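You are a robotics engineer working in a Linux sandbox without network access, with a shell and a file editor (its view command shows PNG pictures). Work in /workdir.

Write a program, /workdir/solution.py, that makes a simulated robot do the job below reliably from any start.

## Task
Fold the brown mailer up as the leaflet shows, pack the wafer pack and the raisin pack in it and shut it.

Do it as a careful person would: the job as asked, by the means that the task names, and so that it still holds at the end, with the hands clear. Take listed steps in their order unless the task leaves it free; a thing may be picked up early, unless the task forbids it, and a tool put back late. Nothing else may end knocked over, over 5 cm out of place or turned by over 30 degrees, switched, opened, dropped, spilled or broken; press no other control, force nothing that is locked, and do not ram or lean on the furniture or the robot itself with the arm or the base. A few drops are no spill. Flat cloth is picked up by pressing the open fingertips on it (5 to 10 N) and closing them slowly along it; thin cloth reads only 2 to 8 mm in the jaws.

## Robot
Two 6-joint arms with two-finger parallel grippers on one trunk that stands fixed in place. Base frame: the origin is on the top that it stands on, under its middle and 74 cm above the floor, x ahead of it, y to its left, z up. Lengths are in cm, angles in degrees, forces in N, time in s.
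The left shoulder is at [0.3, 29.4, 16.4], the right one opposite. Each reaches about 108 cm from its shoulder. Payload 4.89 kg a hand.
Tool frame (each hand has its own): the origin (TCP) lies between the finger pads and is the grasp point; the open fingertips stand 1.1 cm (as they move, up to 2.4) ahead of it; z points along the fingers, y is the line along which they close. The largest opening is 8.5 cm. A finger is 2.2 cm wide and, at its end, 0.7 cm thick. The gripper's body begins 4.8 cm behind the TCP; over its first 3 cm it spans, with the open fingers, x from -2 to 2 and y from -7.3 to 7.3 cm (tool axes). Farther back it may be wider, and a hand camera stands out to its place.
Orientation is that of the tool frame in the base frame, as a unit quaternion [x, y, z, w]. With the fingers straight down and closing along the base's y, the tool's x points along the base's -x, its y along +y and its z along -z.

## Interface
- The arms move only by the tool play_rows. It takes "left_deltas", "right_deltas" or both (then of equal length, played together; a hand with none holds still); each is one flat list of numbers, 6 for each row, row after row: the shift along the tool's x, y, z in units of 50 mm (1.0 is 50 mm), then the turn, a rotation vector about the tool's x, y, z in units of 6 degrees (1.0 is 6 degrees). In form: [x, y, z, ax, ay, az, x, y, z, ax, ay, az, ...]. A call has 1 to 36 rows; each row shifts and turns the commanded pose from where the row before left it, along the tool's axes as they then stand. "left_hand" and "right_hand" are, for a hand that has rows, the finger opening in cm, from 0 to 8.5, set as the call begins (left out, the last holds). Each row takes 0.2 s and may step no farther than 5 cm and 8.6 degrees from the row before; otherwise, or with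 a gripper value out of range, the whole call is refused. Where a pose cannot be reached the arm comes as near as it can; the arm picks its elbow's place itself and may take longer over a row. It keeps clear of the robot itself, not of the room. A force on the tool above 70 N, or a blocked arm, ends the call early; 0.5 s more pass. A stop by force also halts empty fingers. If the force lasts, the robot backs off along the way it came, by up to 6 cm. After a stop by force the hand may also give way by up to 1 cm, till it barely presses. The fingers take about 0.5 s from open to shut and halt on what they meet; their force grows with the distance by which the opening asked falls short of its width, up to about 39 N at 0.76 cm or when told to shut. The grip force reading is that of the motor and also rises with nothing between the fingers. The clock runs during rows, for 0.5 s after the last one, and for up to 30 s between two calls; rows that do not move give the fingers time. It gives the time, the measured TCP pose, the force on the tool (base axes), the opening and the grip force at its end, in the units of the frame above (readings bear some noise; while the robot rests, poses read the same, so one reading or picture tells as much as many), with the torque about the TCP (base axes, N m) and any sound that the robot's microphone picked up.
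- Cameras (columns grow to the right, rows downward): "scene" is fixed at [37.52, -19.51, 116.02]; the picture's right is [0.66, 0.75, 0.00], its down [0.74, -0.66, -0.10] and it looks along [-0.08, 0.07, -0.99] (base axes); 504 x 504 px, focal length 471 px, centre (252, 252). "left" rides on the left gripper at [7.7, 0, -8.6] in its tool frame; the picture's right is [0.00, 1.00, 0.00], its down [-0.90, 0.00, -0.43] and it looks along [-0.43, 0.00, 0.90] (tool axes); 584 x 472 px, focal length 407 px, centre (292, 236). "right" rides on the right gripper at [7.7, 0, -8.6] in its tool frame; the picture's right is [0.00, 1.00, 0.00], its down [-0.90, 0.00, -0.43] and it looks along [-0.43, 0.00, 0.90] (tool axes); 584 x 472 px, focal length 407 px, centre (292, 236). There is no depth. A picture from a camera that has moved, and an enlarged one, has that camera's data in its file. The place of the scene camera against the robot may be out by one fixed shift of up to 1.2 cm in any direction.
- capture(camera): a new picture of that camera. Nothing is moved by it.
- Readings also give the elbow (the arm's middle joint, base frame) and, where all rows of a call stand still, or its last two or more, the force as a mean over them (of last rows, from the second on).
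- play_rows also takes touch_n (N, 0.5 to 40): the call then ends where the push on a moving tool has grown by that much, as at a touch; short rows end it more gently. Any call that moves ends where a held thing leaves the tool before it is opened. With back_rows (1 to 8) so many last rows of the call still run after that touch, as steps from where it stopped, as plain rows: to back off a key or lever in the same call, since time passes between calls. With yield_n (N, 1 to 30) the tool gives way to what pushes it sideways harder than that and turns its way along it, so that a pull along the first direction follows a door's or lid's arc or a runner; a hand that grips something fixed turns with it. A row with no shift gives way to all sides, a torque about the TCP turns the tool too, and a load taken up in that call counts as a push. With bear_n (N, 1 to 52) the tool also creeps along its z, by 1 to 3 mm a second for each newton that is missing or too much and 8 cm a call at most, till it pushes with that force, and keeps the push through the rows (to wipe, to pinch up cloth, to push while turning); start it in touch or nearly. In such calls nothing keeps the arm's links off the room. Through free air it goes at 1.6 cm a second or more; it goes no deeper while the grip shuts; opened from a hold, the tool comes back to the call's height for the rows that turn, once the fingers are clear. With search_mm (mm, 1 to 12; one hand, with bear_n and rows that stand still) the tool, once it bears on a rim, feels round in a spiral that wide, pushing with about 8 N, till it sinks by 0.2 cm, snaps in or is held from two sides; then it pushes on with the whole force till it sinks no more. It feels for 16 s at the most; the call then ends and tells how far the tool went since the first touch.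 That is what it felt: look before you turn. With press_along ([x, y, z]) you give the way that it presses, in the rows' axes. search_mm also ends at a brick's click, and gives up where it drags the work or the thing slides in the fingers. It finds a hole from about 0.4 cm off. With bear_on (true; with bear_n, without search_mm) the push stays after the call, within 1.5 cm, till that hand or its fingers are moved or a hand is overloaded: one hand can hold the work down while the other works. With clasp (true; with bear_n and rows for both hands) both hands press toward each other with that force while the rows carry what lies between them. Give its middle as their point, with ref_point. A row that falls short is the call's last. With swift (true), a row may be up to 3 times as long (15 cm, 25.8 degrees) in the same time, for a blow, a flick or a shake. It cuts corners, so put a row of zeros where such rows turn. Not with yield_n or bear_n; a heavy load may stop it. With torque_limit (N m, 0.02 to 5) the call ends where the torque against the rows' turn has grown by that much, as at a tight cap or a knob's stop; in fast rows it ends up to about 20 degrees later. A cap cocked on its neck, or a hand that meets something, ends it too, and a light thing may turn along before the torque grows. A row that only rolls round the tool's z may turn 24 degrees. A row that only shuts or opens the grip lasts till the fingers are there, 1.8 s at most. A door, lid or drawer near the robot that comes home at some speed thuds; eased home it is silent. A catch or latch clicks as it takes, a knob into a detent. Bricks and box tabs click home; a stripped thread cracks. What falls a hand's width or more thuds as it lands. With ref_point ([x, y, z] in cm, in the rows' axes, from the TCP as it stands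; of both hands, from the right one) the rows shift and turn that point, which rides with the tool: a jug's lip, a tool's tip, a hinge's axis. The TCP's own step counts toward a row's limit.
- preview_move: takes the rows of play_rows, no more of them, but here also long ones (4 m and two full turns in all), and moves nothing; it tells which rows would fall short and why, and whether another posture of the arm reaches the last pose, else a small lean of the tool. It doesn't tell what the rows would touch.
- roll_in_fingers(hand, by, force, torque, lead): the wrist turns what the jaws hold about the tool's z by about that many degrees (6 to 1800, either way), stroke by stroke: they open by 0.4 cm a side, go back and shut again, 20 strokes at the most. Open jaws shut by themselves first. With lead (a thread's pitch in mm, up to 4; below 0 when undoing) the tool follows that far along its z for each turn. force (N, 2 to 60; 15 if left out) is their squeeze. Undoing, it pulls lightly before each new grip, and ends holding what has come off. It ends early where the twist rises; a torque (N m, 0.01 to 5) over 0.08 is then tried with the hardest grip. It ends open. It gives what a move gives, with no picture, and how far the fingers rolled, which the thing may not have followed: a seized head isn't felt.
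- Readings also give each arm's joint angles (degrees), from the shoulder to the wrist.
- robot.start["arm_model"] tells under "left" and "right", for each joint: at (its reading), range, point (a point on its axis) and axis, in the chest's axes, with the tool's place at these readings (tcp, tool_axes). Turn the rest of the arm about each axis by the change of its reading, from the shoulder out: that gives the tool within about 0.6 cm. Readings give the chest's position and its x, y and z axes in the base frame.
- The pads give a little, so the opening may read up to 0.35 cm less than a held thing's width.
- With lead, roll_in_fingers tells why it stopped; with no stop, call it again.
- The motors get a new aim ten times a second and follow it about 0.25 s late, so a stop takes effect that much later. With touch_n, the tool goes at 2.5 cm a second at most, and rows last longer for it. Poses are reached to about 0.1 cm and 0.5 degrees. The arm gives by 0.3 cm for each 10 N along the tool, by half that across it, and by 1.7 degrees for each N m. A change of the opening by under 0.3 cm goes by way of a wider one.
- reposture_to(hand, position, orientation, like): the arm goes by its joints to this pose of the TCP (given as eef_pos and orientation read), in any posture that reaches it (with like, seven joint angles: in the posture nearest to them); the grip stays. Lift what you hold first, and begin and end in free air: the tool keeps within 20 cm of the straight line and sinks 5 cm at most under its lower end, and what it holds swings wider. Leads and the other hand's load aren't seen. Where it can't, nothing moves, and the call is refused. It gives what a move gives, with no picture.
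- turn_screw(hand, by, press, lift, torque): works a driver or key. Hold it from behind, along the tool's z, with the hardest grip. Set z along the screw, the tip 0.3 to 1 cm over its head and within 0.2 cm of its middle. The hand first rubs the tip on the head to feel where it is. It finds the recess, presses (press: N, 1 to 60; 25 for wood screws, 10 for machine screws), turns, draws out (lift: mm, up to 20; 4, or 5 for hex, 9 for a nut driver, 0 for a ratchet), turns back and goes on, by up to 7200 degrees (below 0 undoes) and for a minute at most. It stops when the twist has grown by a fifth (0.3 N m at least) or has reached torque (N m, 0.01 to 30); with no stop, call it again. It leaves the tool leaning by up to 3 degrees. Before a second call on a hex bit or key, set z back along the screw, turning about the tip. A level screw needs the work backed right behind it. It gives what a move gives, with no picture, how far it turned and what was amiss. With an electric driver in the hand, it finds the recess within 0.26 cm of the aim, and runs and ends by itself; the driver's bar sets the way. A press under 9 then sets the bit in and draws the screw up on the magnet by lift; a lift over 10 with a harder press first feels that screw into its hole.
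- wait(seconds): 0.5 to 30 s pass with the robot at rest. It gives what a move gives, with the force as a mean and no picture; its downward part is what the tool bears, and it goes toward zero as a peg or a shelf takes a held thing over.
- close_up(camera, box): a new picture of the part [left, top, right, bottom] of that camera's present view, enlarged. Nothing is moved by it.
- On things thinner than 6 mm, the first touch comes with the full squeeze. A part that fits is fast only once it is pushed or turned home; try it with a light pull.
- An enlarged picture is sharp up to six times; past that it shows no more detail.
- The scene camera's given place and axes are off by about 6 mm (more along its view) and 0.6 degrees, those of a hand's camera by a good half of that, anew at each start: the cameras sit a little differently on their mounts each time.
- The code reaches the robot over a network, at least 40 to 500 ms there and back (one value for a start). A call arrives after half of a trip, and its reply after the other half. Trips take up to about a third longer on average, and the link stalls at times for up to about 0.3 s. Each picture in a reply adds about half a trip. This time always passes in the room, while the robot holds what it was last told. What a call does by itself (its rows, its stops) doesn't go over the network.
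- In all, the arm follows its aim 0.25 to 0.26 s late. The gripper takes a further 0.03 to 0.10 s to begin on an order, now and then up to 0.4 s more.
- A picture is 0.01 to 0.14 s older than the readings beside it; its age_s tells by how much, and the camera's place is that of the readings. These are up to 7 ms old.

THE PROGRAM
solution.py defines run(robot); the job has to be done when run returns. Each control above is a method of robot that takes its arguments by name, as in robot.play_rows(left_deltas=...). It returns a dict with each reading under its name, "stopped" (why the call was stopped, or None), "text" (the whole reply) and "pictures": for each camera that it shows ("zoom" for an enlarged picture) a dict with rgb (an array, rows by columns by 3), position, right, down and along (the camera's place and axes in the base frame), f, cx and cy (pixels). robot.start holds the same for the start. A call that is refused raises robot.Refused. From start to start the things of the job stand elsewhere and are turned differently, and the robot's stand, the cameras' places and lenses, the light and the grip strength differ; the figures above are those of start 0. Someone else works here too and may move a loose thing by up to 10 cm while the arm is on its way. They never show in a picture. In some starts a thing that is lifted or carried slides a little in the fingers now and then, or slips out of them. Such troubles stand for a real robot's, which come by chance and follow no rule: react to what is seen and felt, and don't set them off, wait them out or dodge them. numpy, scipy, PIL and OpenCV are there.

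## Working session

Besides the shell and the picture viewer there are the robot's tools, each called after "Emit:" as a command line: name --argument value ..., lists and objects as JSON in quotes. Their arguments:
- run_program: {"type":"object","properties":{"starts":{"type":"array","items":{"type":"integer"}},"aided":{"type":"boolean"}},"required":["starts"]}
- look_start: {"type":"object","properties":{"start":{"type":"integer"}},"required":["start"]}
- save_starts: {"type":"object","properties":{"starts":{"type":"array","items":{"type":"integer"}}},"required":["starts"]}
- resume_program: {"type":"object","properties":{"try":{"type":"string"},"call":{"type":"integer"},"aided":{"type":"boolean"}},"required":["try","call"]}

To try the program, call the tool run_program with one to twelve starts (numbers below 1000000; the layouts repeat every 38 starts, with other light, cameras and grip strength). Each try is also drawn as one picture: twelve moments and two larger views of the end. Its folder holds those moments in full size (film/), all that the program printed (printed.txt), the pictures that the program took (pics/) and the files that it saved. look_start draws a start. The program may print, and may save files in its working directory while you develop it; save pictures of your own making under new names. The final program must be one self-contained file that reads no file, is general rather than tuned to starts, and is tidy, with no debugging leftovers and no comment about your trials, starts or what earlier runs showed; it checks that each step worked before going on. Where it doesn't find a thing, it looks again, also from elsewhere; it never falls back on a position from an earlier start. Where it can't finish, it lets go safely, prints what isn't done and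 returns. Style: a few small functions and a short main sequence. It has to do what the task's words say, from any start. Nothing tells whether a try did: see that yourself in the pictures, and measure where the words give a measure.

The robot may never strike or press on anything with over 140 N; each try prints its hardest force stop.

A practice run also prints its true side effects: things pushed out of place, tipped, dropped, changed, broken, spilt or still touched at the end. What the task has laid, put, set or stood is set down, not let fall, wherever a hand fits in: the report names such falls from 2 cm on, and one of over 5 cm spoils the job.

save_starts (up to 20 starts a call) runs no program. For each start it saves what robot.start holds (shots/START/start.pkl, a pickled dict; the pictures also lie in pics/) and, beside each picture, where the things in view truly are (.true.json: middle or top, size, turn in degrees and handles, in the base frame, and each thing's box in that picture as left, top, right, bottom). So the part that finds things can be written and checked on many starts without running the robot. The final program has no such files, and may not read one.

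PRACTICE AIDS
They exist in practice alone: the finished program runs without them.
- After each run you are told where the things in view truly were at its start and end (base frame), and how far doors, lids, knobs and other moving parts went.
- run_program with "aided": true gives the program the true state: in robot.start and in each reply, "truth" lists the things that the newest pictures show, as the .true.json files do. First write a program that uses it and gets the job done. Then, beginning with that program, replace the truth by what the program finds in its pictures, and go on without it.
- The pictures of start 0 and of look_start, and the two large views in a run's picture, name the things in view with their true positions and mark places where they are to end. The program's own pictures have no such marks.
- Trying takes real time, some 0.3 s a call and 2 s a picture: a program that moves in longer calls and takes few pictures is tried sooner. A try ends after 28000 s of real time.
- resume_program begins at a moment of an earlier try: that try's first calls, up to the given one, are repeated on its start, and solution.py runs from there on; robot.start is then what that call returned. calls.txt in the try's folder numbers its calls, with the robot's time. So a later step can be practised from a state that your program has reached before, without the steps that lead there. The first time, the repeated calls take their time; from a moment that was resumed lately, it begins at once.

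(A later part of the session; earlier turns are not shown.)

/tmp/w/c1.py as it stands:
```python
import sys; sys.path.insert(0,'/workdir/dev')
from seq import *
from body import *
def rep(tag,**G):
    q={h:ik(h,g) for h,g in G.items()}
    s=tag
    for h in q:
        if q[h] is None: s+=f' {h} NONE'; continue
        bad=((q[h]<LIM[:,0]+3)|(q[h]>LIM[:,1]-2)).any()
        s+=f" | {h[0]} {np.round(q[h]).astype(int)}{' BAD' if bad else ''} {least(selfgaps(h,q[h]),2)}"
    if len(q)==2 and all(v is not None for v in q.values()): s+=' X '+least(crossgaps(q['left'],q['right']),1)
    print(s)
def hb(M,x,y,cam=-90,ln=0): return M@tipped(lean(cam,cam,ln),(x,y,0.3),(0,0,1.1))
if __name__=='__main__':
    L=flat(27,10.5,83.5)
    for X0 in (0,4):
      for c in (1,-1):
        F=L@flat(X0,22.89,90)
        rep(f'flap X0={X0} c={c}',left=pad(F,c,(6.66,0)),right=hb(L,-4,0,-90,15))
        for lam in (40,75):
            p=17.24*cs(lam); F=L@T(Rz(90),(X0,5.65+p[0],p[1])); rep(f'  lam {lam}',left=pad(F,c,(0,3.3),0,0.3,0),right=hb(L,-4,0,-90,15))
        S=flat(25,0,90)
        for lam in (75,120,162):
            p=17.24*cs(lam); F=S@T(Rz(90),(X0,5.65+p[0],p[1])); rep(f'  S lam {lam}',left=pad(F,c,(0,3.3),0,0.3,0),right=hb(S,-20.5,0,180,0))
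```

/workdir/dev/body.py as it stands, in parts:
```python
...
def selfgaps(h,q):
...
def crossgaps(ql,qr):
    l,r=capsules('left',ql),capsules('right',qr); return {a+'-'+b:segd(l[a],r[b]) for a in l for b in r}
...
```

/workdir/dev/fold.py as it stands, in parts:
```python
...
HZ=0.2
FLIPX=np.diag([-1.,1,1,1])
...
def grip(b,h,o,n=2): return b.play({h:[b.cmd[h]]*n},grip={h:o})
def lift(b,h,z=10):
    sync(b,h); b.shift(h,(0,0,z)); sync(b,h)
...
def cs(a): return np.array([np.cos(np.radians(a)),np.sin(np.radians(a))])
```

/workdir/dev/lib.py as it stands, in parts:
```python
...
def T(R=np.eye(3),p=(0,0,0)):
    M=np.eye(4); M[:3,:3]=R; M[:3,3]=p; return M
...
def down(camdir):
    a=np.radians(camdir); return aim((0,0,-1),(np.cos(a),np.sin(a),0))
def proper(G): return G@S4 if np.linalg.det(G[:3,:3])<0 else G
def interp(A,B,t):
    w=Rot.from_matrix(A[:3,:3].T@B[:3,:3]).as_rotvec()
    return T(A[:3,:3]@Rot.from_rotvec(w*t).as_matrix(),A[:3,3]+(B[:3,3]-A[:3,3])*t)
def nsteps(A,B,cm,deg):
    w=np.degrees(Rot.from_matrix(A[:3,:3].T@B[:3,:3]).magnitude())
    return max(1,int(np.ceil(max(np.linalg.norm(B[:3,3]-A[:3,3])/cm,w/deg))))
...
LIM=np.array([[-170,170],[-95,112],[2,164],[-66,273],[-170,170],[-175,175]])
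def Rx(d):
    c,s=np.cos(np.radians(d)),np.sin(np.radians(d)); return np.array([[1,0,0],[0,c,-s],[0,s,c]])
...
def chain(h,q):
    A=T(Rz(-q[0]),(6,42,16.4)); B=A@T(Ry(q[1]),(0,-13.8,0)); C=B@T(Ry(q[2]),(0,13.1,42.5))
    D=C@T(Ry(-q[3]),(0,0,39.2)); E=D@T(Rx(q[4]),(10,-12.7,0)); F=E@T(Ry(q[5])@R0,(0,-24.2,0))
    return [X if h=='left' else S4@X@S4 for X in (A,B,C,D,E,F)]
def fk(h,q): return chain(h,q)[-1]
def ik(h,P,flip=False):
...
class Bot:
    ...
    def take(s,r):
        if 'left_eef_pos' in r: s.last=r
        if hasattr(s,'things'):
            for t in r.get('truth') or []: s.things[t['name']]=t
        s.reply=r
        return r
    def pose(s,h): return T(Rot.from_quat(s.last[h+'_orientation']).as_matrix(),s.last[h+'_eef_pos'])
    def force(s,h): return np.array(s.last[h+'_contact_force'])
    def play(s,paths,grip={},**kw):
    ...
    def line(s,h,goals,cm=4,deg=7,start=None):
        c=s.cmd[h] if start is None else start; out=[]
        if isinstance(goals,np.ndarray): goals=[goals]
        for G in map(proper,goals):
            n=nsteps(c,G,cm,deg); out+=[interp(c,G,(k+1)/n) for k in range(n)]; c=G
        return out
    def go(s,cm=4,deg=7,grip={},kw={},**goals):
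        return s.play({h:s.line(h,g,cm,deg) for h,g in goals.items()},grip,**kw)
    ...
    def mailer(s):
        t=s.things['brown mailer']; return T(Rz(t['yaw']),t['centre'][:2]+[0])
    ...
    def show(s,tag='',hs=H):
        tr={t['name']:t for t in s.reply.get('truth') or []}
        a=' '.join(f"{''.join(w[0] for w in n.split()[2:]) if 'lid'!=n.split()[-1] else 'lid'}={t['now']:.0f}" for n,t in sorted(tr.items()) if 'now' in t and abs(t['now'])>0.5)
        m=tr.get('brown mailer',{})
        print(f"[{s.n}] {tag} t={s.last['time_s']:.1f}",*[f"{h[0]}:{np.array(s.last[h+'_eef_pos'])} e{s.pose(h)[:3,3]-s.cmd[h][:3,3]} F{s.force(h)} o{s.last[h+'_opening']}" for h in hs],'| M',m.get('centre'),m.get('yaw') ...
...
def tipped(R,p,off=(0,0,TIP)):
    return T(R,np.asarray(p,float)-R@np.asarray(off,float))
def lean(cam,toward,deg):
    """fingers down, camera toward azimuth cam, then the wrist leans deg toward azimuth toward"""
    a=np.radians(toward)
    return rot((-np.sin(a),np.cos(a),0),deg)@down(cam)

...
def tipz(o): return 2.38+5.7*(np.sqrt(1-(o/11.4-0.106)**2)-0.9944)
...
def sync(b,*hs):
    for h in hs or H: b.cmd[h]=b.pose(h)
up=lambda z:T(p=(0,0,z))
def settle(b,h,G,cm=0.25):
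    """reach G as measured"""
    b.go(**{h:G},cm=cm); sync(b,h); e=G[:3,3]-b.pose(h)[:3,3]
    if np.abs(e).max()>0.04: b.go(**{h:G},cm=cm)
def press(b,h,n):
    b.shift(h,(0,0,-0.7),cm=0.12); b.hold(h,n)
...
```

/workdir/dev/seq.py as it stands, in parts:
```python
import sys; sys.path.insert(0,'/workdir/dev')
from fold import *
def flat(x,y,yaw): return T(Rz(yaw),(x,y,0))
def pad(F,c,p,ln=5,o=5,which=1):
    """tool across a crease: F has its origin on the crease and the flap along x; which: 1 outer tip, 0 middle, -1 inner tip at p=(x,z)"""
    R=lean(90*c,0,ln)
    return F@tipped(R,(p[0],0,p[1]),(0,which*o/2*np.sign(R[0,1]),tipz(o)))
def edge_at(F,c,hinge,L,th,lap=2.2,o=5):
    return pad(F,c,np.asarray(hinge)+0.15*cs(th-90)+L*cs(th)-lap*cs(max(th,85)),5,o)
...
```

Emit:
run_program --starts '[5]' --aided true

```text
start 5: the program ran to its end; ended at 56 s after 28 calls; force stops 0; side effects: mailer is still touched; mailer back is still touched; picture: runs/052_start5/film.png
truly, at the start (base frame, cm): brown mailer middle [29.7, -0.6, 0.2], turned 94.0 degrees; wafer pack middle [29.3, -33.9, 0.9], turned 156.0 degrees; brown mailer inside top [29.3, -0.7, 0.3], turned 94.0 degrees; raisin pack middle [23.6, 42.6, 0.9], turned -154.0 degrees; brown mailer right front ear middle [37.5, 11.4, 0.2], turned to -0.0 degrees (shut 90.0, open 0.0); brown mailer right inner wall middle [28.3, 18.7, 0.2], turned to 0.0 degrees (shut 90.0, open 0.0); brown mailer right wall top middle [28.6, 15.3, 0.2], turned to 0.0 degrees (shut 90.0, open 0.0); brown mailer left front ear middle [39.1, -11.5, 0.2], turned to -0.0 degrees (shut 90.0, open 0.0); brown mailer right outer wall middle [28.8, 11.8, 0.2], turned to -0.0 degrees (shut 90.0, open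 0.0); brown mailer front wall middle [38.4, 0.0, 0.2], turned to 0.0 degrees (shut 90.0, open 0.0); brown mailer left inner wall middle [31.0, -20.0, 0.2], turned to 0.0 degrees (shut 90.0, open 0.0); brown mailer left wall top middle [30.8, -16.6, 0.2], turned to 0.0 degrees (shut 90.0, open 0.0); brown mailer left outer wall middle [30.6, -13.1, 0.2], turned to -0.0 degrees (shut 90.0, open 0.0); brown mailer right back ear middle [20.2, 10.2, 0.2], turned to 0.0 degrees (shut 90.0, open 0.0)
truly, at the end (base frame, cm): brown mailer middle [27.1, 15.9, 0.2], turned 87.0 degrees; wafer pack middle [29.3, -33.9, 0.9], turned 156.0 degrees; brown mailer inside top [26.7, 15.9, 0.3], turned 87.0 degrees; raisin pack middle [23.6, 42.6, 0.9], turned -154.0 degrees; brown mailer back wall middle [18.3, 16.3, 0.2], turned to -0.0 degrees (shut 90.0, open 0.0); brown mailer left back ear middle [17.9, 4.8, 0.2], turned to 0.1 degrees (shut 90.0, open 0.0); brown mailer left outer wall middle [26.5, 3.4, 0.2], turned to 0.0 degrees (shut 90.0, open 0.0); brown mailer lid middle [9.7, 16.7, 0.2], turned to 0.1 degrees (shut 90.0, open 0.0); brown mailer front wall middle [34.7, 15.5, 2.6], turned to 51.3 degrees (shut 90.0, open 0.0); brown mailer right back ear middle [19.0, 27.8, 0.2], turned to 0.3 degrees (shut 90.0, open 0.0); brown mailer left wall top middle [26.3, -0.1, 0.2], turned to 0.0 degrees (shut 90.0, open 0.0); brown mailer left front ear middle [34.0, 4.0, 2.5], turned to 0.0 degrees (shut 90.0, open 0.0); brown mailer right outer wall middle [27.7, 28.4, 0.2], turned to 0.3 degrees (shut 90.0, open 0.0); brown mailer left inner wall middle [26.1, -3.5, 0.2], turned to -0.0 degrees (shut 90.0, open 0.0); brown mailer right lid wing middle [10.2, 27.3,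 0.2], turned to 0.2 degrees (shut 90.0, open 0.0); brown mailer right front ear middle [35.2, 27.0, 2.5], turned to -0.0 degrees (shut 90.0, open 0.0)
truly, parts that move: brown mailer right front ear turns from 90 (shut) to 0 (open) degrees: -0 at the start, -0 to -0 on the way, -0 at the end; brown mailer right inner wall turns from 90 (shut) to 0 (open) degrees: 0 at the start, 0 to 0 on the way, -0 at the end; brown mailer right wall top turns from 90 (shut) to 0 (open) degrees: 0 at the start, 0 to 0 on the way, -0 at the end; brown mailer left front ear turns from 90 (shut) to 0 (open) degrees: -0 at the start, -0 to -0 on the way, 0 at the end; brown mailer right outer wall turns from 90 (shut) to 0 (open) degrees: -0 at the start, -0 to 0.3 on the way, 0.3 at the end; brown mailer front wall turns from 90 (shut) to 0 (open) degrees: 0 at the start, 0 to 89.3 on the way, 51.3 at the end; brown mailer left inner wall turns from 90 (shut) to 0 (open) degrees: 0 at the start, 0 to 0 on the way, -0 at the end; brown mailer left wall top turns from 90 (shut) to 0 (open) degrees: 0 at the start, 0 to 0 on the way, 0 at the end
[0] start t=0.0 l:[50.04 25.37 28.55] e[0. 0. 0.] F[ 0.8 -0.3  0. ] o8.52 r:[ 63.72 -23.61  25.31] e[0. 0. 0.] F[ 0.9  0.7 -0.1] o8.5 | M [29.7, -0.6, 0.2] 94.0 0 
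[5] held t=13.5 r:[24.97 -3.28  1.59] e[0. 0. 0.] F[-7.4 -2.6 41.7] o8.61 | M [29.7, -0.6, 0.2] 94.0 0 
edge off 0.59 True
[11] pressed 0.50 t=24.5 l:[39.01  5.    2.35] e[ 0.03 -0.06  0.01] F[-0.2  0.4 -0.8] o5.05 | M [29.7, -0.6, 0.2] 94.0 0 
[12] pressed 1.00 t=26.1 l:[38.8   4.98  2.43] e[ 0.32 -0.05  0.09] F[7.7 0.2 1.3] o5.17 | M [29.7, -0.6, 0.2] 94.0 0 fw=1
[13] pressed 1.50 t=27.8 l:[38.62  5.02  2.52] e[0.63 0.03 0.18] F[17.6  6.9  0.2] o5.32 | M [29.7, -0.6, 0.2] 94.0 0 fw=2
[14] arc t=31.4 l:[35.74  4.78  7.58] e[ 0.38 -0.03  0.35] F[9.1 2.2 7.6] o5.19 | M [29.6, -0.6, 0.2] 94.0 0 fw=57
[15] again t=33.8 l:[38.73  4.96  2.89] e[-0.04 -0.09  0.09] F[ 1.4 -0.2 -0.2] o5.01 | M [29.6, -0.6, 0.2] 94.0 0 fw=25
[16] up t=36.4 l:[33.81  4.69  6.66] e[ 0.03 -0.01  0.17] F[2.3 0.8 1.3] o5.08 | M [29.6, -0.6, 0.2] 94.0 0 fw=78
[17] centred t=37.8 l:[35.51  4.85  6.34] e[-0.07  0.03  0.13] F[ 2.4 -0.2  0.1] o5.03 | M [29.6, -0.6, 0.2] 94.0 0 fw=61
[18] pinched t=39.5 l:[35.28  4.83  6.43] e[-0.3   0.01  0.22] F[-6.8 -0.5  5.5] o0.37 | M [29.7, -0.6, 0.2] 94.0 0 fw=86
[21] at L t=44.9 l:[33.04 20.51  6.42] e[-0.05 -0.11  0.21] F[ 0.9 -1.8  5.3] o0.29 r:[ 25.17 -14.98  19.93] e[ 0.17  0.02 -0.07] F[0.5 0.2 0.5] o8.53 | M [27.1, 15.8, 0.2] 87.0 0 fw=89
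[25] held t=51.8 r:[22.17 13.75  1.62] e[0. 0. 0.] F[-4.5 -3.5 40.5] o8.56 | M [27.1, 15.9, 0.2] 87.0 0 fw=89
[27] let go t=55.0 l:[34.66 20.67 16.3 ] e[0. 0. 0.] F[-0.5 -0.8 -0.3] o8.53 r:[22.17 13.75  1.62] e[0. 0. 0.] F[-3.5 -3.7 39. ] o8.56 | M [27.1, 15.9, 0.2] 87.0 0 fw=51
   ! left hand out of reach, approached as far as the arm can: row 3 (row 3: the arm would meet the other arm; short by 1.0 cm and 0.0 degrees)
[28] FAIL t=56.3 l:[25.51 14.88 15.16] e[25.77  0.55  2.86] F[ 8.2  7.2 -1.2] o5.04 r:[21.81 13.78  1.55] e[-0.36  0.03 -0.07] F[-16.8  -8.4  38.5] o8.62 | M [27.1, 15.9, 0.2] 87.0 0 fw=51
```

```bash
cd /workdir; cat > dev/plan.py <<'EOF'
import sys; sys.path.insert(0,'/workdir/dev')
from lib import *
# link, from, to, radius
CAPS=[(0,(0,0,-14),(0,0,2),6),(1,(0,10,0),(0,-2,0),6),(1,(0,0,0),(0,0,40),5),(2,(0,-14,0),(0,-2,0),5.5),(2,(0,0,1),(0,0,39),3.8),
      (3,(0,2,0),(0,-12,0),4),(4,(-1,-12.7,0),(11,-12.7,0),4),(5,(0,0,-26.2),(0,0,-14.2),4),(5,(0,0,-14),(0,0,-8),3.75),
      (5,(0,-4.3,-6.3),(0,4.3,-6.3),2.2),(5,(8.1,0,-9.6),(8,0,-9.7),2),(5,(0,0,-5),(0,0,1),2)]
_B=[(k,r,*p,1) for k,a,b,r in CAPS for p in np.linspace(a,b,int(np.linalg.norm(np.subtract(a,b))/2)+2)]
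_B=np.array(_B); LINK=_B[:,0].astype(int); RAD=_B[:,1]; LOC=_B[:,2:]
POSTB=np.array([(0,0,z,5 if z<=10 else 2) for z in range(0,100,2)],float)
def balls(h,q):
    F=np.array(chain('left',q)); P=np.einsum('nij,nj->ni',F[LINK],LOC)[:,:3]
    return np.c_[P*(1,1 if h=='left' else -1,1),RAD]
def gap(A,B): return (np.linalg.norm(A[:,None,:3]-B[None,:,:3],axis=2)-A[:,None,3]-B[None,:,3]).min()
def room(h,q,other):
    """least clearance of an arm posture, less the margins"""
    if q is None or (q<LIM[:,0]+2).any() or (q>LIM[:,1]-1).any(): return -9
    A=balls(h,q)
    return min(gap(A[LINK>=3],A[LINK<=1])-4.2,gap(A,POSTB)-2,gap(A,other)-4.5)
def route(h,q0,q1,other,floor):
    def least(qs):
        Q=np.vstack([np.linspace(a,b,int(np.abs(a-b).max()/6)+2) for a,b in zip(qs,qs[1:])])
        m=9
        for q in Q:
            m=min(m,room(h,q,other),(balls(h,q)[LINK>=3]@(0,0,1,-1)).min()-floor)
            if m<need: break
        return m
    need=min(0.5,room(h,q0,other),room(h,q1,other))-0.3
    if least([q0,q1])>=need: return [q1]
    rng=np.random.default_rng(0)
    for k in range(600):
        via=q0+(q1-q0)*rng.uniform(0.1,0.9,6)+rng.normal(size=6)*(5+k/15)*(1,1,1,1,0.4,0.4)
        if room(h,via,other)>=need and least([q0,via,q1])>=need: return [via,q1]
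    raise RuntimeError('no route')
OTHER={'left':'right','right':'left'}
def raised(G,z): G=proper(G).copy(); G[2,3]=max(G[2,3],z); return G
def travel(b,h,G,o=None,high=27):
    """up, across by the joints and down to G"""
    sync(b,h); G=proper(G); A,B=raised(b.cmd[h],high),raised(G,high)
    other=balls(OTHER[h],b.q(OTHER[h])); q=ik(h,A)
    rows=b.line(h,A,4.8); c=A
    for g in route(h,q,ik(h,B),other,high-5):
        n=1
        while True:
            seg=[fk(h,q+(g-q)*k/n) for k in range(n+1)]
            if all(nsteps(u,v,4.8,8.3)==1 for u,v in zip(seg,seg[1:])): break
            n+=1
        rows+=seg[1:]; q=g
    rows+=b.line(h,G,4,start=B)
    k=len(b.line(h,A,4.8))
    if o is not None and A[2,3]-b.cmd[h][2,3]>1: b.play({h:rows[:k]}); rows=rows[k:]
    b.play({h:rows},grip={} if o is None else {h:o})
EOF
cat > dev/main.py <<'EOF'
import sys; sys.path.insert(0,'/workdir/dev')
from seq import *
from plan import *
def mir(M,h):
    """the mailer's frame with +X toward that hand"""
    return M if (M[1,0]>0)==(h=='left') else M@FLIPX
def rest(h): return T(down(0),(30,28 if h=='left' else -28,28))
def hold_base(b,h,M,x,y,cam=-90,ln=0,high=27):
    G=M@tipped(lean(cam,cam,ln),(x,y,0.3+1.1*np.sin(np.radians(ln))),(0,0,tipz(8.5)))
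    travel(b,h,up(0.5)@G,8.5,high); press(b,h,40); b.show('held',[h])
def scoop(b,h,F,c,L,high=27,N=14):
    travel(b,h,pad(F,c,(L+1.0,1.0)),5,high); sync(b,h); settle(b,h,proper(pad(F,c,(L+1.0,0.06))),0.15)
    off=lambda:F[:3,0]@(b.pose(h)[:3,3]-pad(F,c,(L,0))[:3,3])
    b.play({h:[b.cmd[h]]*2}); b.show('down',[h]); f0=b.force(h)@F[:3,0]
    r=b.go(**{h:pad(F,c,(L-1.0,0.06))},cm=0.15,kw=dict(touch_n=4)); x=off(); print('edge off',round(x,2),bool(r['stopped']))
    f=0
    for _ in range(6):
        x-=min(0.5,(N-f)/21)
        b.play({h:b.line(h,pad(F,c,(L+x,0.06)),0.2)+[pad(F,c,(L+x,0.06))]*2}); f=b.force(h)@F[:3,0]; b.show(f'pressed {x:.2f}',[h])
        if f>N-2: break
    P=f/21; F=F@T(p=(x+P,0,0)); print('edge',round(x+P,2))
    arc=lambda a,r:pad(F,c,(0,HZ)+r*cs(a)+0.15*cs(a-90))
    b.play({h:[arc(a,L-np.interp(a,(30,68),(P,0.7*P))) for a in (2,5,8,11,14,17,20,26,32,38,44,50,56,62,68)]}); b.show('arc',[h])
    b.go(**{h:[arc(66,L+0.8),arc(45,L+1.3),arc(20,L+1.1),edge_at(F,c,(0,HZ),L,25)]},cm=1.5); b.show('again',[h])
    return F
def front_handle(b,A,B,M):
    W=mir(M,A)
    hold_base(b,B,W,-2,5,180,20,12)
    F=scoop(b,A,W@flat(5,-5.65,-90),1,6.22,12)
    return take(b,A,F,1,6.22)
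def let_go(b,h,out):
    b.go(grip={h:8.5},**{h:[b.cmd[h],T(p=out)@b.cmd[h]]})
def back_wall(b,A,B,L):
    W=mir(L,A)
    F=scoop(b,A,W@flat(-3,22.89,90),-1,5.66,15); take(b,A,F,-1,5.66)
    hold_base(b,B,W,-19,0,180,0,12)
    W=mir(b.mailer(),A); X=(np.linalg.inv(W)@b.cmd[A])[0,3]
    def K(lam):
        tilt=np.interp(lam,(0,90,165),(0,0,35))
        return W@T(p=(X,*(17.24*cs(lam)+(5.65,HZ))))@T(Rx(tilt))@pad(flat(0,0,90),-1,(0,5.66-2.6),0,0.3,0)
    for lam in (10,20,35,55,75,100,125,145,155,162):
        b.go(cm=1.5,**{A:K(lam)}); b.show(f'lam {lam}',[A])
    for lam in (145,125,100,88):
        b.go(cm=2.5,**{A:K(lam)}); b.show(f'lam {lam}',[A])
    grip(b,A,8.5,3); lift(b,A,6); b.show('free')
def opening(b):
    M=b.mailer(); A,B='left','right'
    for h in H: travel(b,h,rest(h))
    G=front_handle(b,A,B,M); travel(b,B,T(down(-90),(25,-12,15)),high=15)
    L=flat(27,16,87); b.go(cm=1.5,deg=4,**{A:L@np.linalg.inv(b.mailer())@G}); b.show('at L')
    hold_base(b,B,mir(b.mailer(),A),-2,5,180,20,12); let_go(b,A,-1.5*L[:3,1]); b.show('let go')
    back_wall(b,A,B,b.mailer())
EOF
cat > /tmp/w/c4.py <<'EOF'
from c1 import *
from main import *
import time
W=flat(27,16,87)
ql=ik('left',raised(pad(W@flat(5,-5.65,-90),1,(1.5,3.8),0,0.3,0),15)); q1=ik('left',raised(pad(W@flat(-3,22.89,90),-1,(6.66,1)),15))
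qr=ik('right',W@tipped(lean(180,180,20),(-2,5,0.3),(0,0,1.1)))
o=balls('right',qr); t=time.time(); print(ql,q1,room('left',ql,o),room('left',q1,o)); r=route('left',ql,q1,o,10); print(r,time.time()-t,[fk('left',q)[:3,3] for q in r])
EOF
cd /tmp/w; python c4.py
```

```text
[ 14.83 -16.25 133.59 117.34  90.   -78.17] [ 79.34 -29.65 141.25 112.79  94.86 -13.71] -3.9224173978904604 -4.202697492394535
[array([ 48.72, -34.06, 108.88, 115.85,  94.  , -51.  ]), array([ 79.34, -29.65, 141.25, 112.79,  94.86, -13.71])] 0.18955397605895996 [array([21.89,  6.15, 50.23]), array([-0.36, 14.43, 15.  ])]
```

```bash
cd /tmp/w; cat >> c4.py <<'EOF'
for q in (ql,q1):
    A=balls('left',q); print(gap(A[LINK>=3],A[LINK<=1]),gap(A,POSTB),gap(A,o),least(selfgaps('left',q)),least(crossgaps(q,qr)))
EOF
python c4.py
```

```text
[ 14.83 -16.25 133.59 117.34  90.   -78.17] [ 79.34 -29.65 141.25 112.79  94.86 -13.71] -3.9224173978904604 -4.202697492394535
[array([ 48.72, -34.06, 108.88, 115.85,  94.  , -51.  ]), array([ 79.34, -29.65, 141.25, 112.79,  94.86, -13.71])] 0.3545377254486084 [array([21.89,  6.15, 50.23]), array([-0.36, 14.43, 15.  ])]
19.41492924413012 16.55136999686081 0.5775826021095396 g-f2:11.7 cam-f2:11.8 u1-foot:16.6 palm-f2:17.3 palm-w3:9.6 tip-palm:9.9 palm-g:10.0 palm-w2:10.6
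11.631946968580202 -2.202697492394535 10.202069086532099 w2-post:7.7 tip-foot:8.0 w3-post:8.6 g-post:8.8 palm-w3:13.4 palm-w2:13.7 palm-g:14.3 tip-palm:14.9
```

```bash
cd /workdir; sed -i 's/(4,(-1,-12.7,0),(11,-12.7,0),4)/(3,(-1,-12.7,0),(11,-12.7,0),4)/' dev/plan.py; cd /tmp/w; python c4.py
```

```text
[ 14.83 -16.25 133.59 117.34  90.   -78.17] [ 79.34 -29.65 141.25 112.79  94.86 -13.71] 5.145291720063444 5.7760455632959875
[array([ 48.72, -34.06, 108.88, 115.85,  94.  , -51.  ]), array([ 79.34, -29.65, 141.25, 112.79,  94.86, -13.71])] 0.24945330619812012 [array([21.89,  6.15, 50.23]), array([-0.36, 14.43, 15.  ])]
18.440354467757448 16.55136999686081 9.645291720063444 g-f2:11.7 cam-f2:11.8 u1-foot:16.6 palm-f2:17.3 palm-w3:9.6 tip-palm:9.9 palm-g:10.0 palm-w2:10.6
11.631946968580202 7.7760455632959875 13.370139877351647 w2-post:7.7 tip-foot:8.0 w3-post:8.6 g-post:8.8 palm-w3:13.4 palm-w2:13.7 palm-g:14.3 tip-palm:14.9
```

Emit:
run_program --starts '[5]' --aided true

```text
start 5: the program ran to its end; ended at 11 s after 2 calls; force stops 0; side effects: none; picture: runs/053_start5/film.png
truly, at the start (base frame, cm): brown mailer middle [29.7, -0.6, 0.2], turned 94.0 degrees; wafer pack middle [29.3, -33.9, 0.9], turned 156.0 degrees; brown mailer inside top [29.3, -0.7, 0.3], turned 94.0 degrees; raisin pack middle [23.6, 42.6, 0.9], turned -154.0 degrees; brown mailer right front ear middle [37.5, 11.4, 0.2], turned to -0.0 degrees (shut 90.0, open 0.0); brown mailer right inner wall middle [28.3, 18.7, 0.2], turned to 0.0 degrees (shut 90.0, open 0.0); brown mailer right wall top middle [28.6, 15.3, 0.2], turned to 0.0 degrees (shut 90.0, open 0.0); brown mailer left front ear middle [39.1, -11.5, 0.2], turned to -0.0 degrees (shut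 90.0, open 0.0); brown mailer right outer wall middle [28.8, 11.8, 0.2], turned to -0.0 degrees (shut 90.0, open 0.0); brown mailer front wall middle [38.4, 0.0, 0.2], turned to 0.0 degrees (shut 90.0, open 0.0); brown mailer left inner wall middle [31.0, -20.0, 0.2], turned to 0.0 degrees (shut 90.0, open 0.0); brown mailer left wall top middle [30.8, -16.6, 0.2], turned to 0.0 degrees (shut 90.0, open 0.0); brown mailer left outer wall middle [30.6, -13.1, 0.2], turned to -0.0 degrees (shut 90.0, open 0.0); brown mailer right back ear middle [20.2, 10.2, 0.2], turned to 0.0 degrees (shut 90.0, open 0.0)
truly, at the end (base frame, cm): brown mailer middle [29.7, -0.6, 0.2], turned 94.0 degrees; wafer pack middle [29.3, -33.9, 0.9], turned 156.0 degrees; brown mailer inside top [29.3, -0.7, 0.3], turned 94.0 degrees; raisin pack middle [23.6, 42.6, 0.9], turned -154.0 degrees; brown mailer left inner wall middle [31.0, -20.0, 0.2], turned to 0.0 degrees (shut 90.0, open 0.0); brown mailer right inner wall middle [28.3, 18.7, 0.2], turned to 0.0 degrees (shut 90.0, open 0.0); brown mailer left wall top middle [30.8, -16.6, 0.2], turned to 0.0 degrees (shut 90.0, open 0.0); brown mailer right wall top middle [28.6, 15.3, 0.2], turned to 0.0 degrees (shut 90.0, open 0.0); brown mailer left outer wall middle [30.6, -13.1, 0.2], turned to -0.0 degrees (shut 90.0, open 0.0); brown mailer right outer wall middle [28.8, 11.8, 0.2], turned to -0.0 degrees (shut 90.0, open 0.0); brown mailer left back ear middle [21.8, -12.7, 0.2], turned to 0.0 degrees (shut 90.0, open 0.0); brown mailer right front ear middle [37.5, 11.4, 0.2], turned to -0.0 degrees (shut 90.0, open 0.0); brown mailer left front ear middle [39.1, -11.5, 0.2], turned to -0.0 degrees (shut 90.0, open 0.0); brown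 mailer right back ear middle [20.2, 10.2, 0.2], turned to 0.0 degrees (shut 90.0, open 0.0); brown mailer left lid wing middle [13.0, -12.3, 0.2], turned to 0.0 degrees (shut 90.0, open 0.0); brown mailer right lid wing middle [11.5, 8.7, 0.2], turned to 0.0 degrees (shut 90.0, open 0.0)
truly, parts that move: brown mailer right front ear turns from 90 (shut) to 0 (open) degrees: -0 at the start, -0 to -0 on the way, -0 at the end; brown mailer right inner wall turns from 90 (shut) to 0 (open) degrees: 0 at the start, 0 to 0 on the way, 0 at the end; brown mailer right wall top turns from 90 (shut) to 0 (open) degrees: 0 at the start, 0 to 0 on the way, 0 at the end; brown mailer left front ear turns from 90 (shut) to 0 (open) degrees: -0 at the start, -0 to -0 on the way, -0 at the end; brown mailer right outer wall turns from 90 (shut) to 0 (open) degrees: -0 at the start, -0 to -0 on the way, -0 at the end; brown mailer front wall turns from 90 (shut) to 0 (open) degrees: 0 at the start, 0 to 0 on the way, 0 at the end; brown mailer left inner wall turns from 90 (shut) to 0 (open) degrees: 0 at the start, 0 to 0 on the way, 0 at the end; brown mailer left wall top turns from 90 (shut) to 0 (open) degrees: 0 at the start, 0 to 0 on the way, 0 at the end
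[0] start t=0.0 l:[50.04 25.37 28.55] e[0. 0. 0.] F[ 0.8 -0.3  0. ] o8.52 r:[ 63.72 -23.61  25.31] e[0. 0. 0.] F[ 0.9  0.7 -0.1] o8.5 | M [29.7, -0.6, 0.2] 94.0 0 
   ! right hand out of reach, approached as far as the arm can: row 23 (row 23: joint 6 at its end (1 is at the shoulder); short by 0.5 cm and 3.0 degrees)
[2] FAIL t=10.7 l:[30.24 27.81 28.04] e[ 0.24 -0.19  0.04] F[-0.2 -0.8 -0.5] o8.52 r:[ 30.38 -27.82  28.24] e[0.38 0.18 0.24] F[ 0.2 -0.2  0.1] o8.5 | M [29.7, -0.6, 0.2] 94.0 0
```

```bash
cd /workdir; python - <<'EOF'
s=open('dev/main.py').read()
s=s.replace("def rest(h): return T(down(0),(30,28 if h=='left' else -28,28))","def rest(h): return T(down(90),(30,25,28)) if h=='left' else T(down(-90),(30,-25,28))")
open('dev/main.py','w').write(s)
s=open('dev/plan.py').read()
s=s.replace("    if least([q0,q1])>=need","    if room(h,q1,other)<-1.5: raise RuntimeError(f'goal out of reach {q1} {room(h,q1,other)}')\n    if least([q0,q1])>=need")
open('dev/plan.py','w').write(s)
EOF
```

```text
(no output)
```

Emit:
run_program --starts '[5]' --aided true

```text
start 5: the program crashed; ended at 44 s after 21 calls; force stops 0; side effects: mailer is still touched; mailer back is still touched; picture: runs/054_start5/film.png
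truly, at the start (base frame, cm): brown mailer middle [29.7, -0.6, 0.2], turned 94.0 degrees; wafer pack middle [29.3, -33.9, 0.9], turned 156.0 degrees; brown mailer inside top [29.3, -0.7, 0.3], turned 94.0 degrees; raisin pack middle [23.6, 42.6, 0.9], turned -154.0 degrees; brown mailer right front ear middle [37.5, 11.4, 0.2], turned to -0.0 degrees (shut 90.0, open 0.0); brown mailer right inner wall middle [28.3, 18.7, 0.2], turned to 0.0 degrees (shut 90.0, open 0.0); brown mailer right wall top middle [28.6, 15.3, 0.2], turned to 0.0 degrees (shut 90.0, open 0.0); brown mailer left front ear middle [39.1, -11.5, 0.2], turned to -0.0 degrees (shut 90.0, open 0.0); brown mailer right outer wall middle [28.8, 11.8, 0.2], turned to -0.0 degrees (shut 90.0, open 0.0); brown mailer front wall middle [38.4, 0.0, 0.2], turned to 0.0 degrees (shut 90.0, open 0.0); brown mailer left inner wall middle [31.0, -20.0, 0.2], turned to 0.0 degrees (shut 90.0, open 0.0); brown mailer left wall top middle [30.8, -16.6, 0.2], turned to 0.0 degrees (shut 90.0, open 0.0); brown mailer left outer wall middle [30.6, -13.1, 0.2], turned to -0.0 degrees (shut 90.0, open 0.0); brown mailer right back ear middle [20.2, 10.2, 0.2], turned to 0.0 degrees (shut 90.0, open 0.0)
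truly, at the end (base frame, cm): brown mailer middle [29.7, -0.6, 0.2], turned 94.0 degrees; wafer pack middle [29.3, -33.9, 0.9], turned 156.0 degrees; brown mailer inside top [29.3, -0.6, 0.3], turned 94.0 degrees; raisin pack middle [23.6, 42.6, 0.9], turned -154.0 degrees; brown mailer back wall middle [20.9, -1.2, 0.2], turned to -0.0 degrees (shut 90.0, open 0.0); brown mailer front wall middle [38.4, 0.0, 0.2], turned to 0.0 degrees (shut 90.0, open 0.0); brown mailer left back ear middle [21.9, -12.7, 0.2], turned to 0.1 degrees (shut 90.0, open 0.0); brown mailer right outer wall middle [28.8, 11.8, 0.2], turned to 0.0 degrees (shut 90.0, open 0.0); brown mailer right front ear middle [37.5, 11.4, 0.2], turned to 0.0 degrees (shut 90.0, open 0.0); brown mailer left outer wall middle [30.6, -13.1, 0.2], turned to 0.0 degrees (shut 90.0, open 0.0); brown mailer right wall top middle [28.6, 15.3, 0.2], turned to -0.0 degrees (shut 90.0, open 0.0); brown mailer lid middle [12.3, -1.8, 0.2], turned to 0.1 degrees (shut 90.0, open 0.0); brown mailer right back ear middle [20.3, 10.2, 0.2], turned to 0.1 degrees (shut 90.0, open 0.0); brown mailer left wall top middle [30.8, -16.6, 0.2], turned to -0.0 degrees (shut 90.0, open 0.0); brown mailer left lid wing middle [13.0, -12.3, 0.2], turned to 0.1 degrees (shut 90.0, open 0.0); brown mailer right inner wall middle [28.3, 18.7, 0.2], turned to -0.0 degrees (shut 90.0, open 0.0)
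truly, parts that move: brown mailer right front ear turns from 90 (shut) to 0 (open) degrees: -0 at the start, -0 to -0 on the way, 0 at the end; brown mailer right inner wall turns from 90 (shut) to 0 (open) degrees: 0 at the start, 0 to 0 on the way, -0 at the end; brown mailer right wall top turns from 90 (shut) to 0 (open) degrees: 0 at the start, 0 to 0 on the way, -0 at the end; brown mailer left front ear turns from 90 (shut) to 0 (open) degrees: -0 at the start, -0 to -0 on the way, 0 at the end; brown mailer right outer wall turns from 90 (shut) to 0 (open) degrees: -0 at the start, -0 to -0 on the way, 0 at the end; brown mailer front wall turns from 90 (shut) to 0 (open) degrees: 0 at the start, 0 to 0 on the way, 0 at the end; brown mailer left inner wall turns from 90 (shut) to 0 (open) degrees: 0 at the start, 0 to 0 on the way, -0 at the end; brown mailer left wall top turns from 90 (shut) to 0 (open) degrees: 0 at the start, 0 to 0 on the way, -0 at the end
[0] start t=0.0 l:[50.04 25.37 28.55] e[0. 0. 0.] F[ 0.8 -0.3  0. ] o8.52 r:[ 63.72 -23.61  25.31] e[0. 0. 0.] F[ 0.9  0.7 -0.1] o8.5 | M [29.7, -0.6, 0.2] 94.0 0 
[5] held t=12.8 r:[24.99 -3.28  1.59] e[0. 0. 0.] F[-7.5 -2.8 38.9] o8.55 | M [29.7, -0.6, 0.2] 94.0 0 
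[9] down t=19.7 l:[39.86  5.13  2.41] e[-0.03  0.01  0.05] F[ 0.2 -0.5  0.5] o5.03 | M [29.7, -0.6, 0.2] 94.0 0 
edge off -0.04 True
[11] pressed -0.54 t=23.9 l:[38.59  5.03  2.54] e[0.24 0.01 0.18] F[ 2.9 -0.5  6. ] o5.08 | M [29.7, -0.6, 0.2] 94.0 0 
[12] pressed -1.04 t=25.6 l:[38.06  5.01  2.58] e[0.21 0.03 0.22] F[2.7 0.  6.7] o5.15 | M [29.7, -0.6, 0.2] 94.0 0 
[13] pressed -1.54 t=27.2 l:[37.55  4.96  2.57] e[0.19 0.01 0.21] F[3.  0.  5.9] o5.15 | M [29.7, -0.6, 0.2] 94.0 0 
[14] pressed -2.04 t=28.8 l:[37.04  4.91  2.55] e[ 0.18 -0.    0.19] F[3.4 0.  5.9] o5.15 | M [29.7, -0.6, 0.2] 94.0 0 
[15] pressed -2.54 t=30.4 l:[36.54  4.85  2.56] e[ 0.18 -0.03  0.2 ] F[3.6 1.2 6. ] o5.15 | M [29.7, -0.6, 0.2] 94.0 0 
[16] pressed -3.03 t=32.0 l:[36.02  4.84  2.55] e[ 0.15 -0.    0.19] F[ 3.5 -0.3  6.6] o5.15 | M [29.7, -0.6, 0.2] 94.0 0 
edge -2.86
[17] arc t=35.7 l:[32.22  4.71  8.11] e[-0.03  0.12  0.01] F[-0.2  0.4  0.5] o5.04 | M [29.7, -0.6, 0.2] 94.0 0 
[18] again t=37.9 l:[35.31  4.81  2.76] e[-0.01  0.   -0.04] F[ 0.6  0.1 -0.5] o5.04 | M [29.7, -0.6, 0.2] 94.0 0 
[19] up t=40.5 l:[30.22  4.58  6.52] e[-0.11  0.12  0.03] F[ 0.6  0.  -0.6] o5.04 | M [29.7, -0.6, 0.2] 94.0 0 
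[20] centred t=41.9 l:[32.02  4.53  6.3 ] e[-0.11 -0.05  0.09] F[ 0.5  0.1 -0.3] o5.04 | M [29.7, -0.6, 0.2] 94.0 0 
[21] pinched t=43.6 l:[32.02  4.53  6.3 ] e[-0.11 -0.05  0.09] F[0.4 0.  1.1] o0.0 | M [29.7, -0.6, 0.2] 94.0 0 
Traceback (most recent call last):
  File "solution.py", line 4, in run
    b=Bot(robot); b.show('start'); opening(b)
                                   ~~~~~~~^^^
  File "/workdir/dev/main.py", line 49, in opening
    G=front_handle(b,A,B,M); travel(b,B,T(down(-90),(25,-12,15)),high=15)
  File "/workdir/dev/main.py", line 30, in front_handle
    return take(b,A,F,1,6.22)
  File "/workdir/dev/seq.py", line 28, in take
    assert b.last[h+'_opening']>0.1
           ^^^^^^^^^^^^^^^^^^^^^^^^
AssertionError
```

```bash
cd /workdir; python - <<'EOF'
s=open('dev/main.py').read()
i=s.index("def scoop"); j=s.index("def front_handle")
s=s[:i]+'''def scoop(b,h,F,c,L,high=27,N=14):
    for z in (-0.08,-0.15,-0.15):
        at=lambda x:pad(F,c,(L+x,z),6)
        travel(b,h,up(1)@at(1.0),5,high); sync(b,h); b.play({h:b.line(h,at(1.0),0.2)+[at(1.0)]*2}); b.show('down',[h]); high=3
        r=b.go(**{h:at(-1.3)},cm=0.15,kw=dict(touch_n=8)); b.show('touch',[h])
        off=lambda:F[:3,0]@(b.pose(h)[:3,3]-at(0)[:3,3])
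        x=off(); f=0
        if not r['stopped']: continue
        for _ in range(3):
            x-=min(0.5,(N-f)/21)
            b.play({h:b.line(h,at(x),0.2)+[at(x)]*2}); f=b.force(h)@F[:3,0]; b.show(f'pressed {x:.2f}',[h])
            if f>N-2: break
        else: continue
        P=f/21; E=F@T(p=(x+P,0,0)); print('edge',round(x+P,2))
        arc=lambda a,r:pad(E,c,(0,z+0.15)+r*cs(a)+0.15*cs(a-90),6)
        b.play({h:[arc(a,L-np.interp(a,(30,68),(P,0.7*P))) for a in (2,5,8,11,14,17,20,26,32,38,44,50,56,62,68)]}); b.show('arc',[h])
        if np.linalg.norm(b.force(h))<3: continue
        b.go(**{h:[arc(66,L+0.8),arc(45,L+1.3),arc(20,L+1.1),edge_at(E,c,(0,HZ),L,25)]},cm=1.5); b.show('again',[h])
        return E
    raise RuntimeError('no scoop')
'''+s[j:]
open('dev/main.py','w').write(s)
EOF
```

```text
(no output)
```

Emit:
run_program --starts '[5]' --aided true

```text
start 5: the program ran to its end; ended at 78 s after 35 calls; force stops 1, the hardest at 70 N; side effects: mailer flap is still touched; mailer left inner is still touched; picture: runs/055_start5/film.png
truly, at the start (base frame, cm): brown mailer middle [29.7, -0.6, 0.2], turned 94.0 degrees; wafer pack middle [29.3, -33.9, 0.9], turned 156.0 degrees; brown mailer inside top [29.3, -0.7, 0.3], turned 94.0 degrees; raisin pack middle [23.6, 42.6, 0.9], turned -154.0 degrees; brown mailer right front ear middle [37.5, 11.4, 0.2], turned to -0.0 degrees (shut 90.0, open 0.0); brown mailer right inner wall middle [28.3, 18.7, 0.2], turned to 0.0 degrees (shut 90.0, open 0.0); brown mailer right wall top middle [28.6, 15.3, 0.2], turned to 0.0 degrees (shut 90.0, open 0.0); brown mailer left front ear middle [39.1, -11.5, 0.2], turned to -0.0 degrees (shut 90.0, open 0.0); brown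 mailer right outer wall middle [28.8, 11.8, 0.2], turned to -0.0 degrees (shut 90.0, open 0.0); brown mailer front wall middle [38.4, 0.0, 0.2], turned to 0.0 degrees (shut 90.0, open 0.0); brown mailer left inner wall middle [31.0, -20.0, 0.2], turned to 0.0 degrees (shut 90.0, open 0.0); brown mailer left wall top middle [30.8, -16.6, 0.2], turned to 0.0 degrees (shut 90.0, open 0.0); brown mailer left outer wall middle [30.6, -13.1, 0.2], turned to -0.0 degrees (shut 90.0, open 0.0); brown mailer right back ear middle [20.2, 10.2, 0.2], turned to 0.0 degrees (shut 90.0, open 0.0)
truly, at the end (base frame, cm): brown mailer middle [26.9, 16.1, 0.2], turned 87.0 degrees; wafer pack middle [29.3, -33.9, 0.9], turned 156.0 degrees; brown mailer inside top [26.5, 16.1, 0.3], turned 87.0 degrees; raisin pack middle [23.6, 42.6, 0.9], turned -154.0 degrees; brown mailer left inner wall middle [25.9, -3.3, 0.2], turned to 0.8 degrees (shut 90.0, open 0.0); brown mailer left wall top middle [26.1, 0.1, 0.2], turned to -0.9 degrees (shut 90.0, open 0.0); brown mailer tuck flap middle [3.9, 17.3, 3.0], turned to 88.5 degrees (shut 90.0, open 0.0); brown mailer left outer wall middle [26.2, 3.6, 0.2], turned to 0.1 degrees (shut 90.0, open 0.0); brown mailer lid middle [9.4, 17.0, 0.2], turned to 0.2 degrees (shut 90.0, open 0.0); brown mailer left front ear middle [33.9, 4.2, 2.5], turned to 0.0 degrees (shut 90.0, open 0.0); brown mailer left lid wing middle [8.9, 6.5, 0.2], turned to 0.2 degrees (shut 90.0, open 0.0); brown mailer left back ear middle [17.6, 5.1, 0.2], turned to 0.2 degrees (shut 90.0, open 0.0); brown mailer back wall middle [18.1, 16.5, 0.2], turned to -0.0 degrees (shut 90.0, open 0.0); brown mailer right lid wing middle [9.9, 27.5, 0.2], turned to 0.2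 degrees (shut 90.0, open 0.0); brown mailer front wall middle [34.5, 15.7, 2.6], turned to 50.7 degrees (shut 90.0, open 0.0); brown mailer right back ear middle [18.8, 28.0, 0.2], turned to 0.5 degrees (shut 90.0, open 0.0)
truly, parts that move: brown mailer right front ear turns from 90 (shut) to 0 (open) degrees: -0 at the start, -0 to -0 on the way, -0 at the end; brown mailer right inner wall turns from 90 (shut) to 0 (open) degrees: 0 at the start, 0 to 0 on the way, -0 at the end; brown mailer right wall top turns from 90 (shut) to 0 (open) degrees: 0 at the start, 0 to 0 on the way, -0 at the end; brown mailer left front ear turns from 90 (shut) to 0 (open) degrees: -0 at the start, -0 to -0 on the way, 0 at the end; brown mailer right outer wall turns from 90 (shut) to 0 (open) degrees: -0 at the start, -0 to 0.5 on the way, 0.3 at the end; brown mailer front wall turns from 90 (shut) to 0 (open) degrees: 0 at the start, 0 to 89 on the way, 50.7 at the end; brown mailer left inner wall turns from 90 (shut) to 0 (open) degrees: 0 at the start, 0 to 0.9 on the way, 0.8 at the end; brown mailer left wall top turns from 90 (shut) to 0 (open) degrees: 0 at the start, -0.9 to 0 on the way, -0.9 at the end
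 | M [29.7, -0.6, 0.2] 94.0 0 fw=61
[13] again t=30.9 l:[38.35  5.03  2.78] e[ 0.15  0.02 -0.02] F[ 0.4 -0.8 -0.1] o5.04 | M [29.7, -0.6, 0.2] 94.0 0 fw=27
[14] up t=33.5 l:[33.34  4.68  6.57] e[0.13 0.02 0.08] F[ 2.6 -1.   0.8] o5.08 | M [29.7, -0.6, 0.2] 94.0 0 fw=82
[15] centred t=34.9 l:[35.17  4.73  6.3 ] e[ 0.16 -0.05  0.09] F[ 2.4 -0.2 -0.8] o5.0 | M [29.7, -0.6, 0.2] 94.0 0 fw=65
[16] pinched t=36.5 l:[35.09  4.74  6.38] e[ 0.08 -0.04  0.17] F[-2.  -1.3  4.3] o0.28 | M [29.7, -0.6, 0.2] 94.0 0 fw=88
[18] at L t=41.4 l:[32.95 20.65  6.35] e[ 0.02 -0.05  0.14] F[ 0.  -1.6  8.2] o0.28 r:[ 24.76 -11.67  13.59] e[-0.24  0.33 -1.41] F[0.6 0.1 0. ] o8.52 | M [27.0, 16.0, 0.2] 87.0 0 fw=89
[21] held t=47.4 r:[22.15 13.68  1.61] e[0. 0. 0.] F[-5.3 -3.6 40.1] o8.54 | M [27.0, 16.0, 0.2] 87.0 0 fw=89
[22] let go t=49.3 l:[34.51 20.6   6.19] e[ 0.08 -0.02 -0.02] F[-0.4  0.1 -0.2] o8.49 r:[22.16 13.68  1.61] e[0.01 0.   0.  ] F[-4.8 -4.5 40.5] o8.54 | M [27.0, 16.0, 0.2] 87.0 0 fw=51
[25] down t=58.2 l:[-0.41 14.41  2.3 ] e[-0.01 -0.02  0.04] F[0.5 3.2 6.5] o5.1 | M [27.0, 16.0, 0.2] 87.0 0 fw=51
[26] touch t=60.6 l:[ 0.44 14.23  2.35] e[0. 0. 0.] F[0.3 0.3 4.5] o5.04 | M [27.0, 16.0, 0.2] 87.0 0 fw=51
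[27] pressed -0.35 t=62.2 l:[ 0.7  14.33  2.37] e[-0.25 -0.03  0.11] F[-10.   -4.1   8.8] o5.2 | M [27.0, 16.0, 0.2] 87.0 0 fw=51
[28] pressed -0.55 t=63.6 l:[ 0.79 14.3   2.31] e[-0.36 -0.05  0.05] F[-15.3  -1.5  13.8] o5.25 | M [27.0, 16.0, 0.2] 87.0 0 fw=51
edge 0.17
[29] arc t=67.3 l:[ 3.64 14.38  7.  ] e[-0.37  0.18 -0.13] F[-8.3  4.1  7.2] o5.18 | M [27.5, 16.0, 0.2] 87.0 0 fw=51 tf=55
[30] again t=69.3 l:[ 1.11 14.4   2.39] e[-0.01  0.05 -0.17] F[-0.1 -0.6 -0.5] o5.03 | M [27.5, 16.0, 0.2] 87.0 0 fw=51 tf=24
[31] up t=71.9 l:[ 5.55 14.34  5.75] e[-0.12  0.23 -0.18] F[-2.9 -0.8  1.3] o5.08 | M [27.5, 16.0, 0.2] 87.0 0 fw=51 lid=1 tf=76
[32] centred t=73.3 l:[ 3.71 14.38  5.36] e[-0.1   0.17 -0.29] F[-2.2  0.  -0.1] o5.05 | M [27.5, 16.0, 0.2] 87.0 0 fw=51 lid=4 tf=52
[33] pinched t=74.9 l:[ 4.09 14.32  5.5 ] e[ 0.28  0.11 -0.15] F[11.8 -0.1  1.4] o0.31 | M [27.4, 16.1, 0.2] 87.0 0 fw=51 tf=86
   ! stopped in row 7 (right hand): the force on the tool passed its limit at 70 N (the readings are from after the stop); the commanded pose is now the measured one
[35] FAIL t=78.4 l:[ 3.74 14.35  5.46] e[-0.07  0.14 -0.19] F[ 0.8 -0.2  1.2] o0.27 r:[25.96 -2.92  1.36] e[-0.05  0.05 -0.53] F[-0.2 -0.1  3.4] o8.56 | M [26.9, 16.1, 0.2] 87.0 0 fw=51 liw=1 lwt=-1 tf=88
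```

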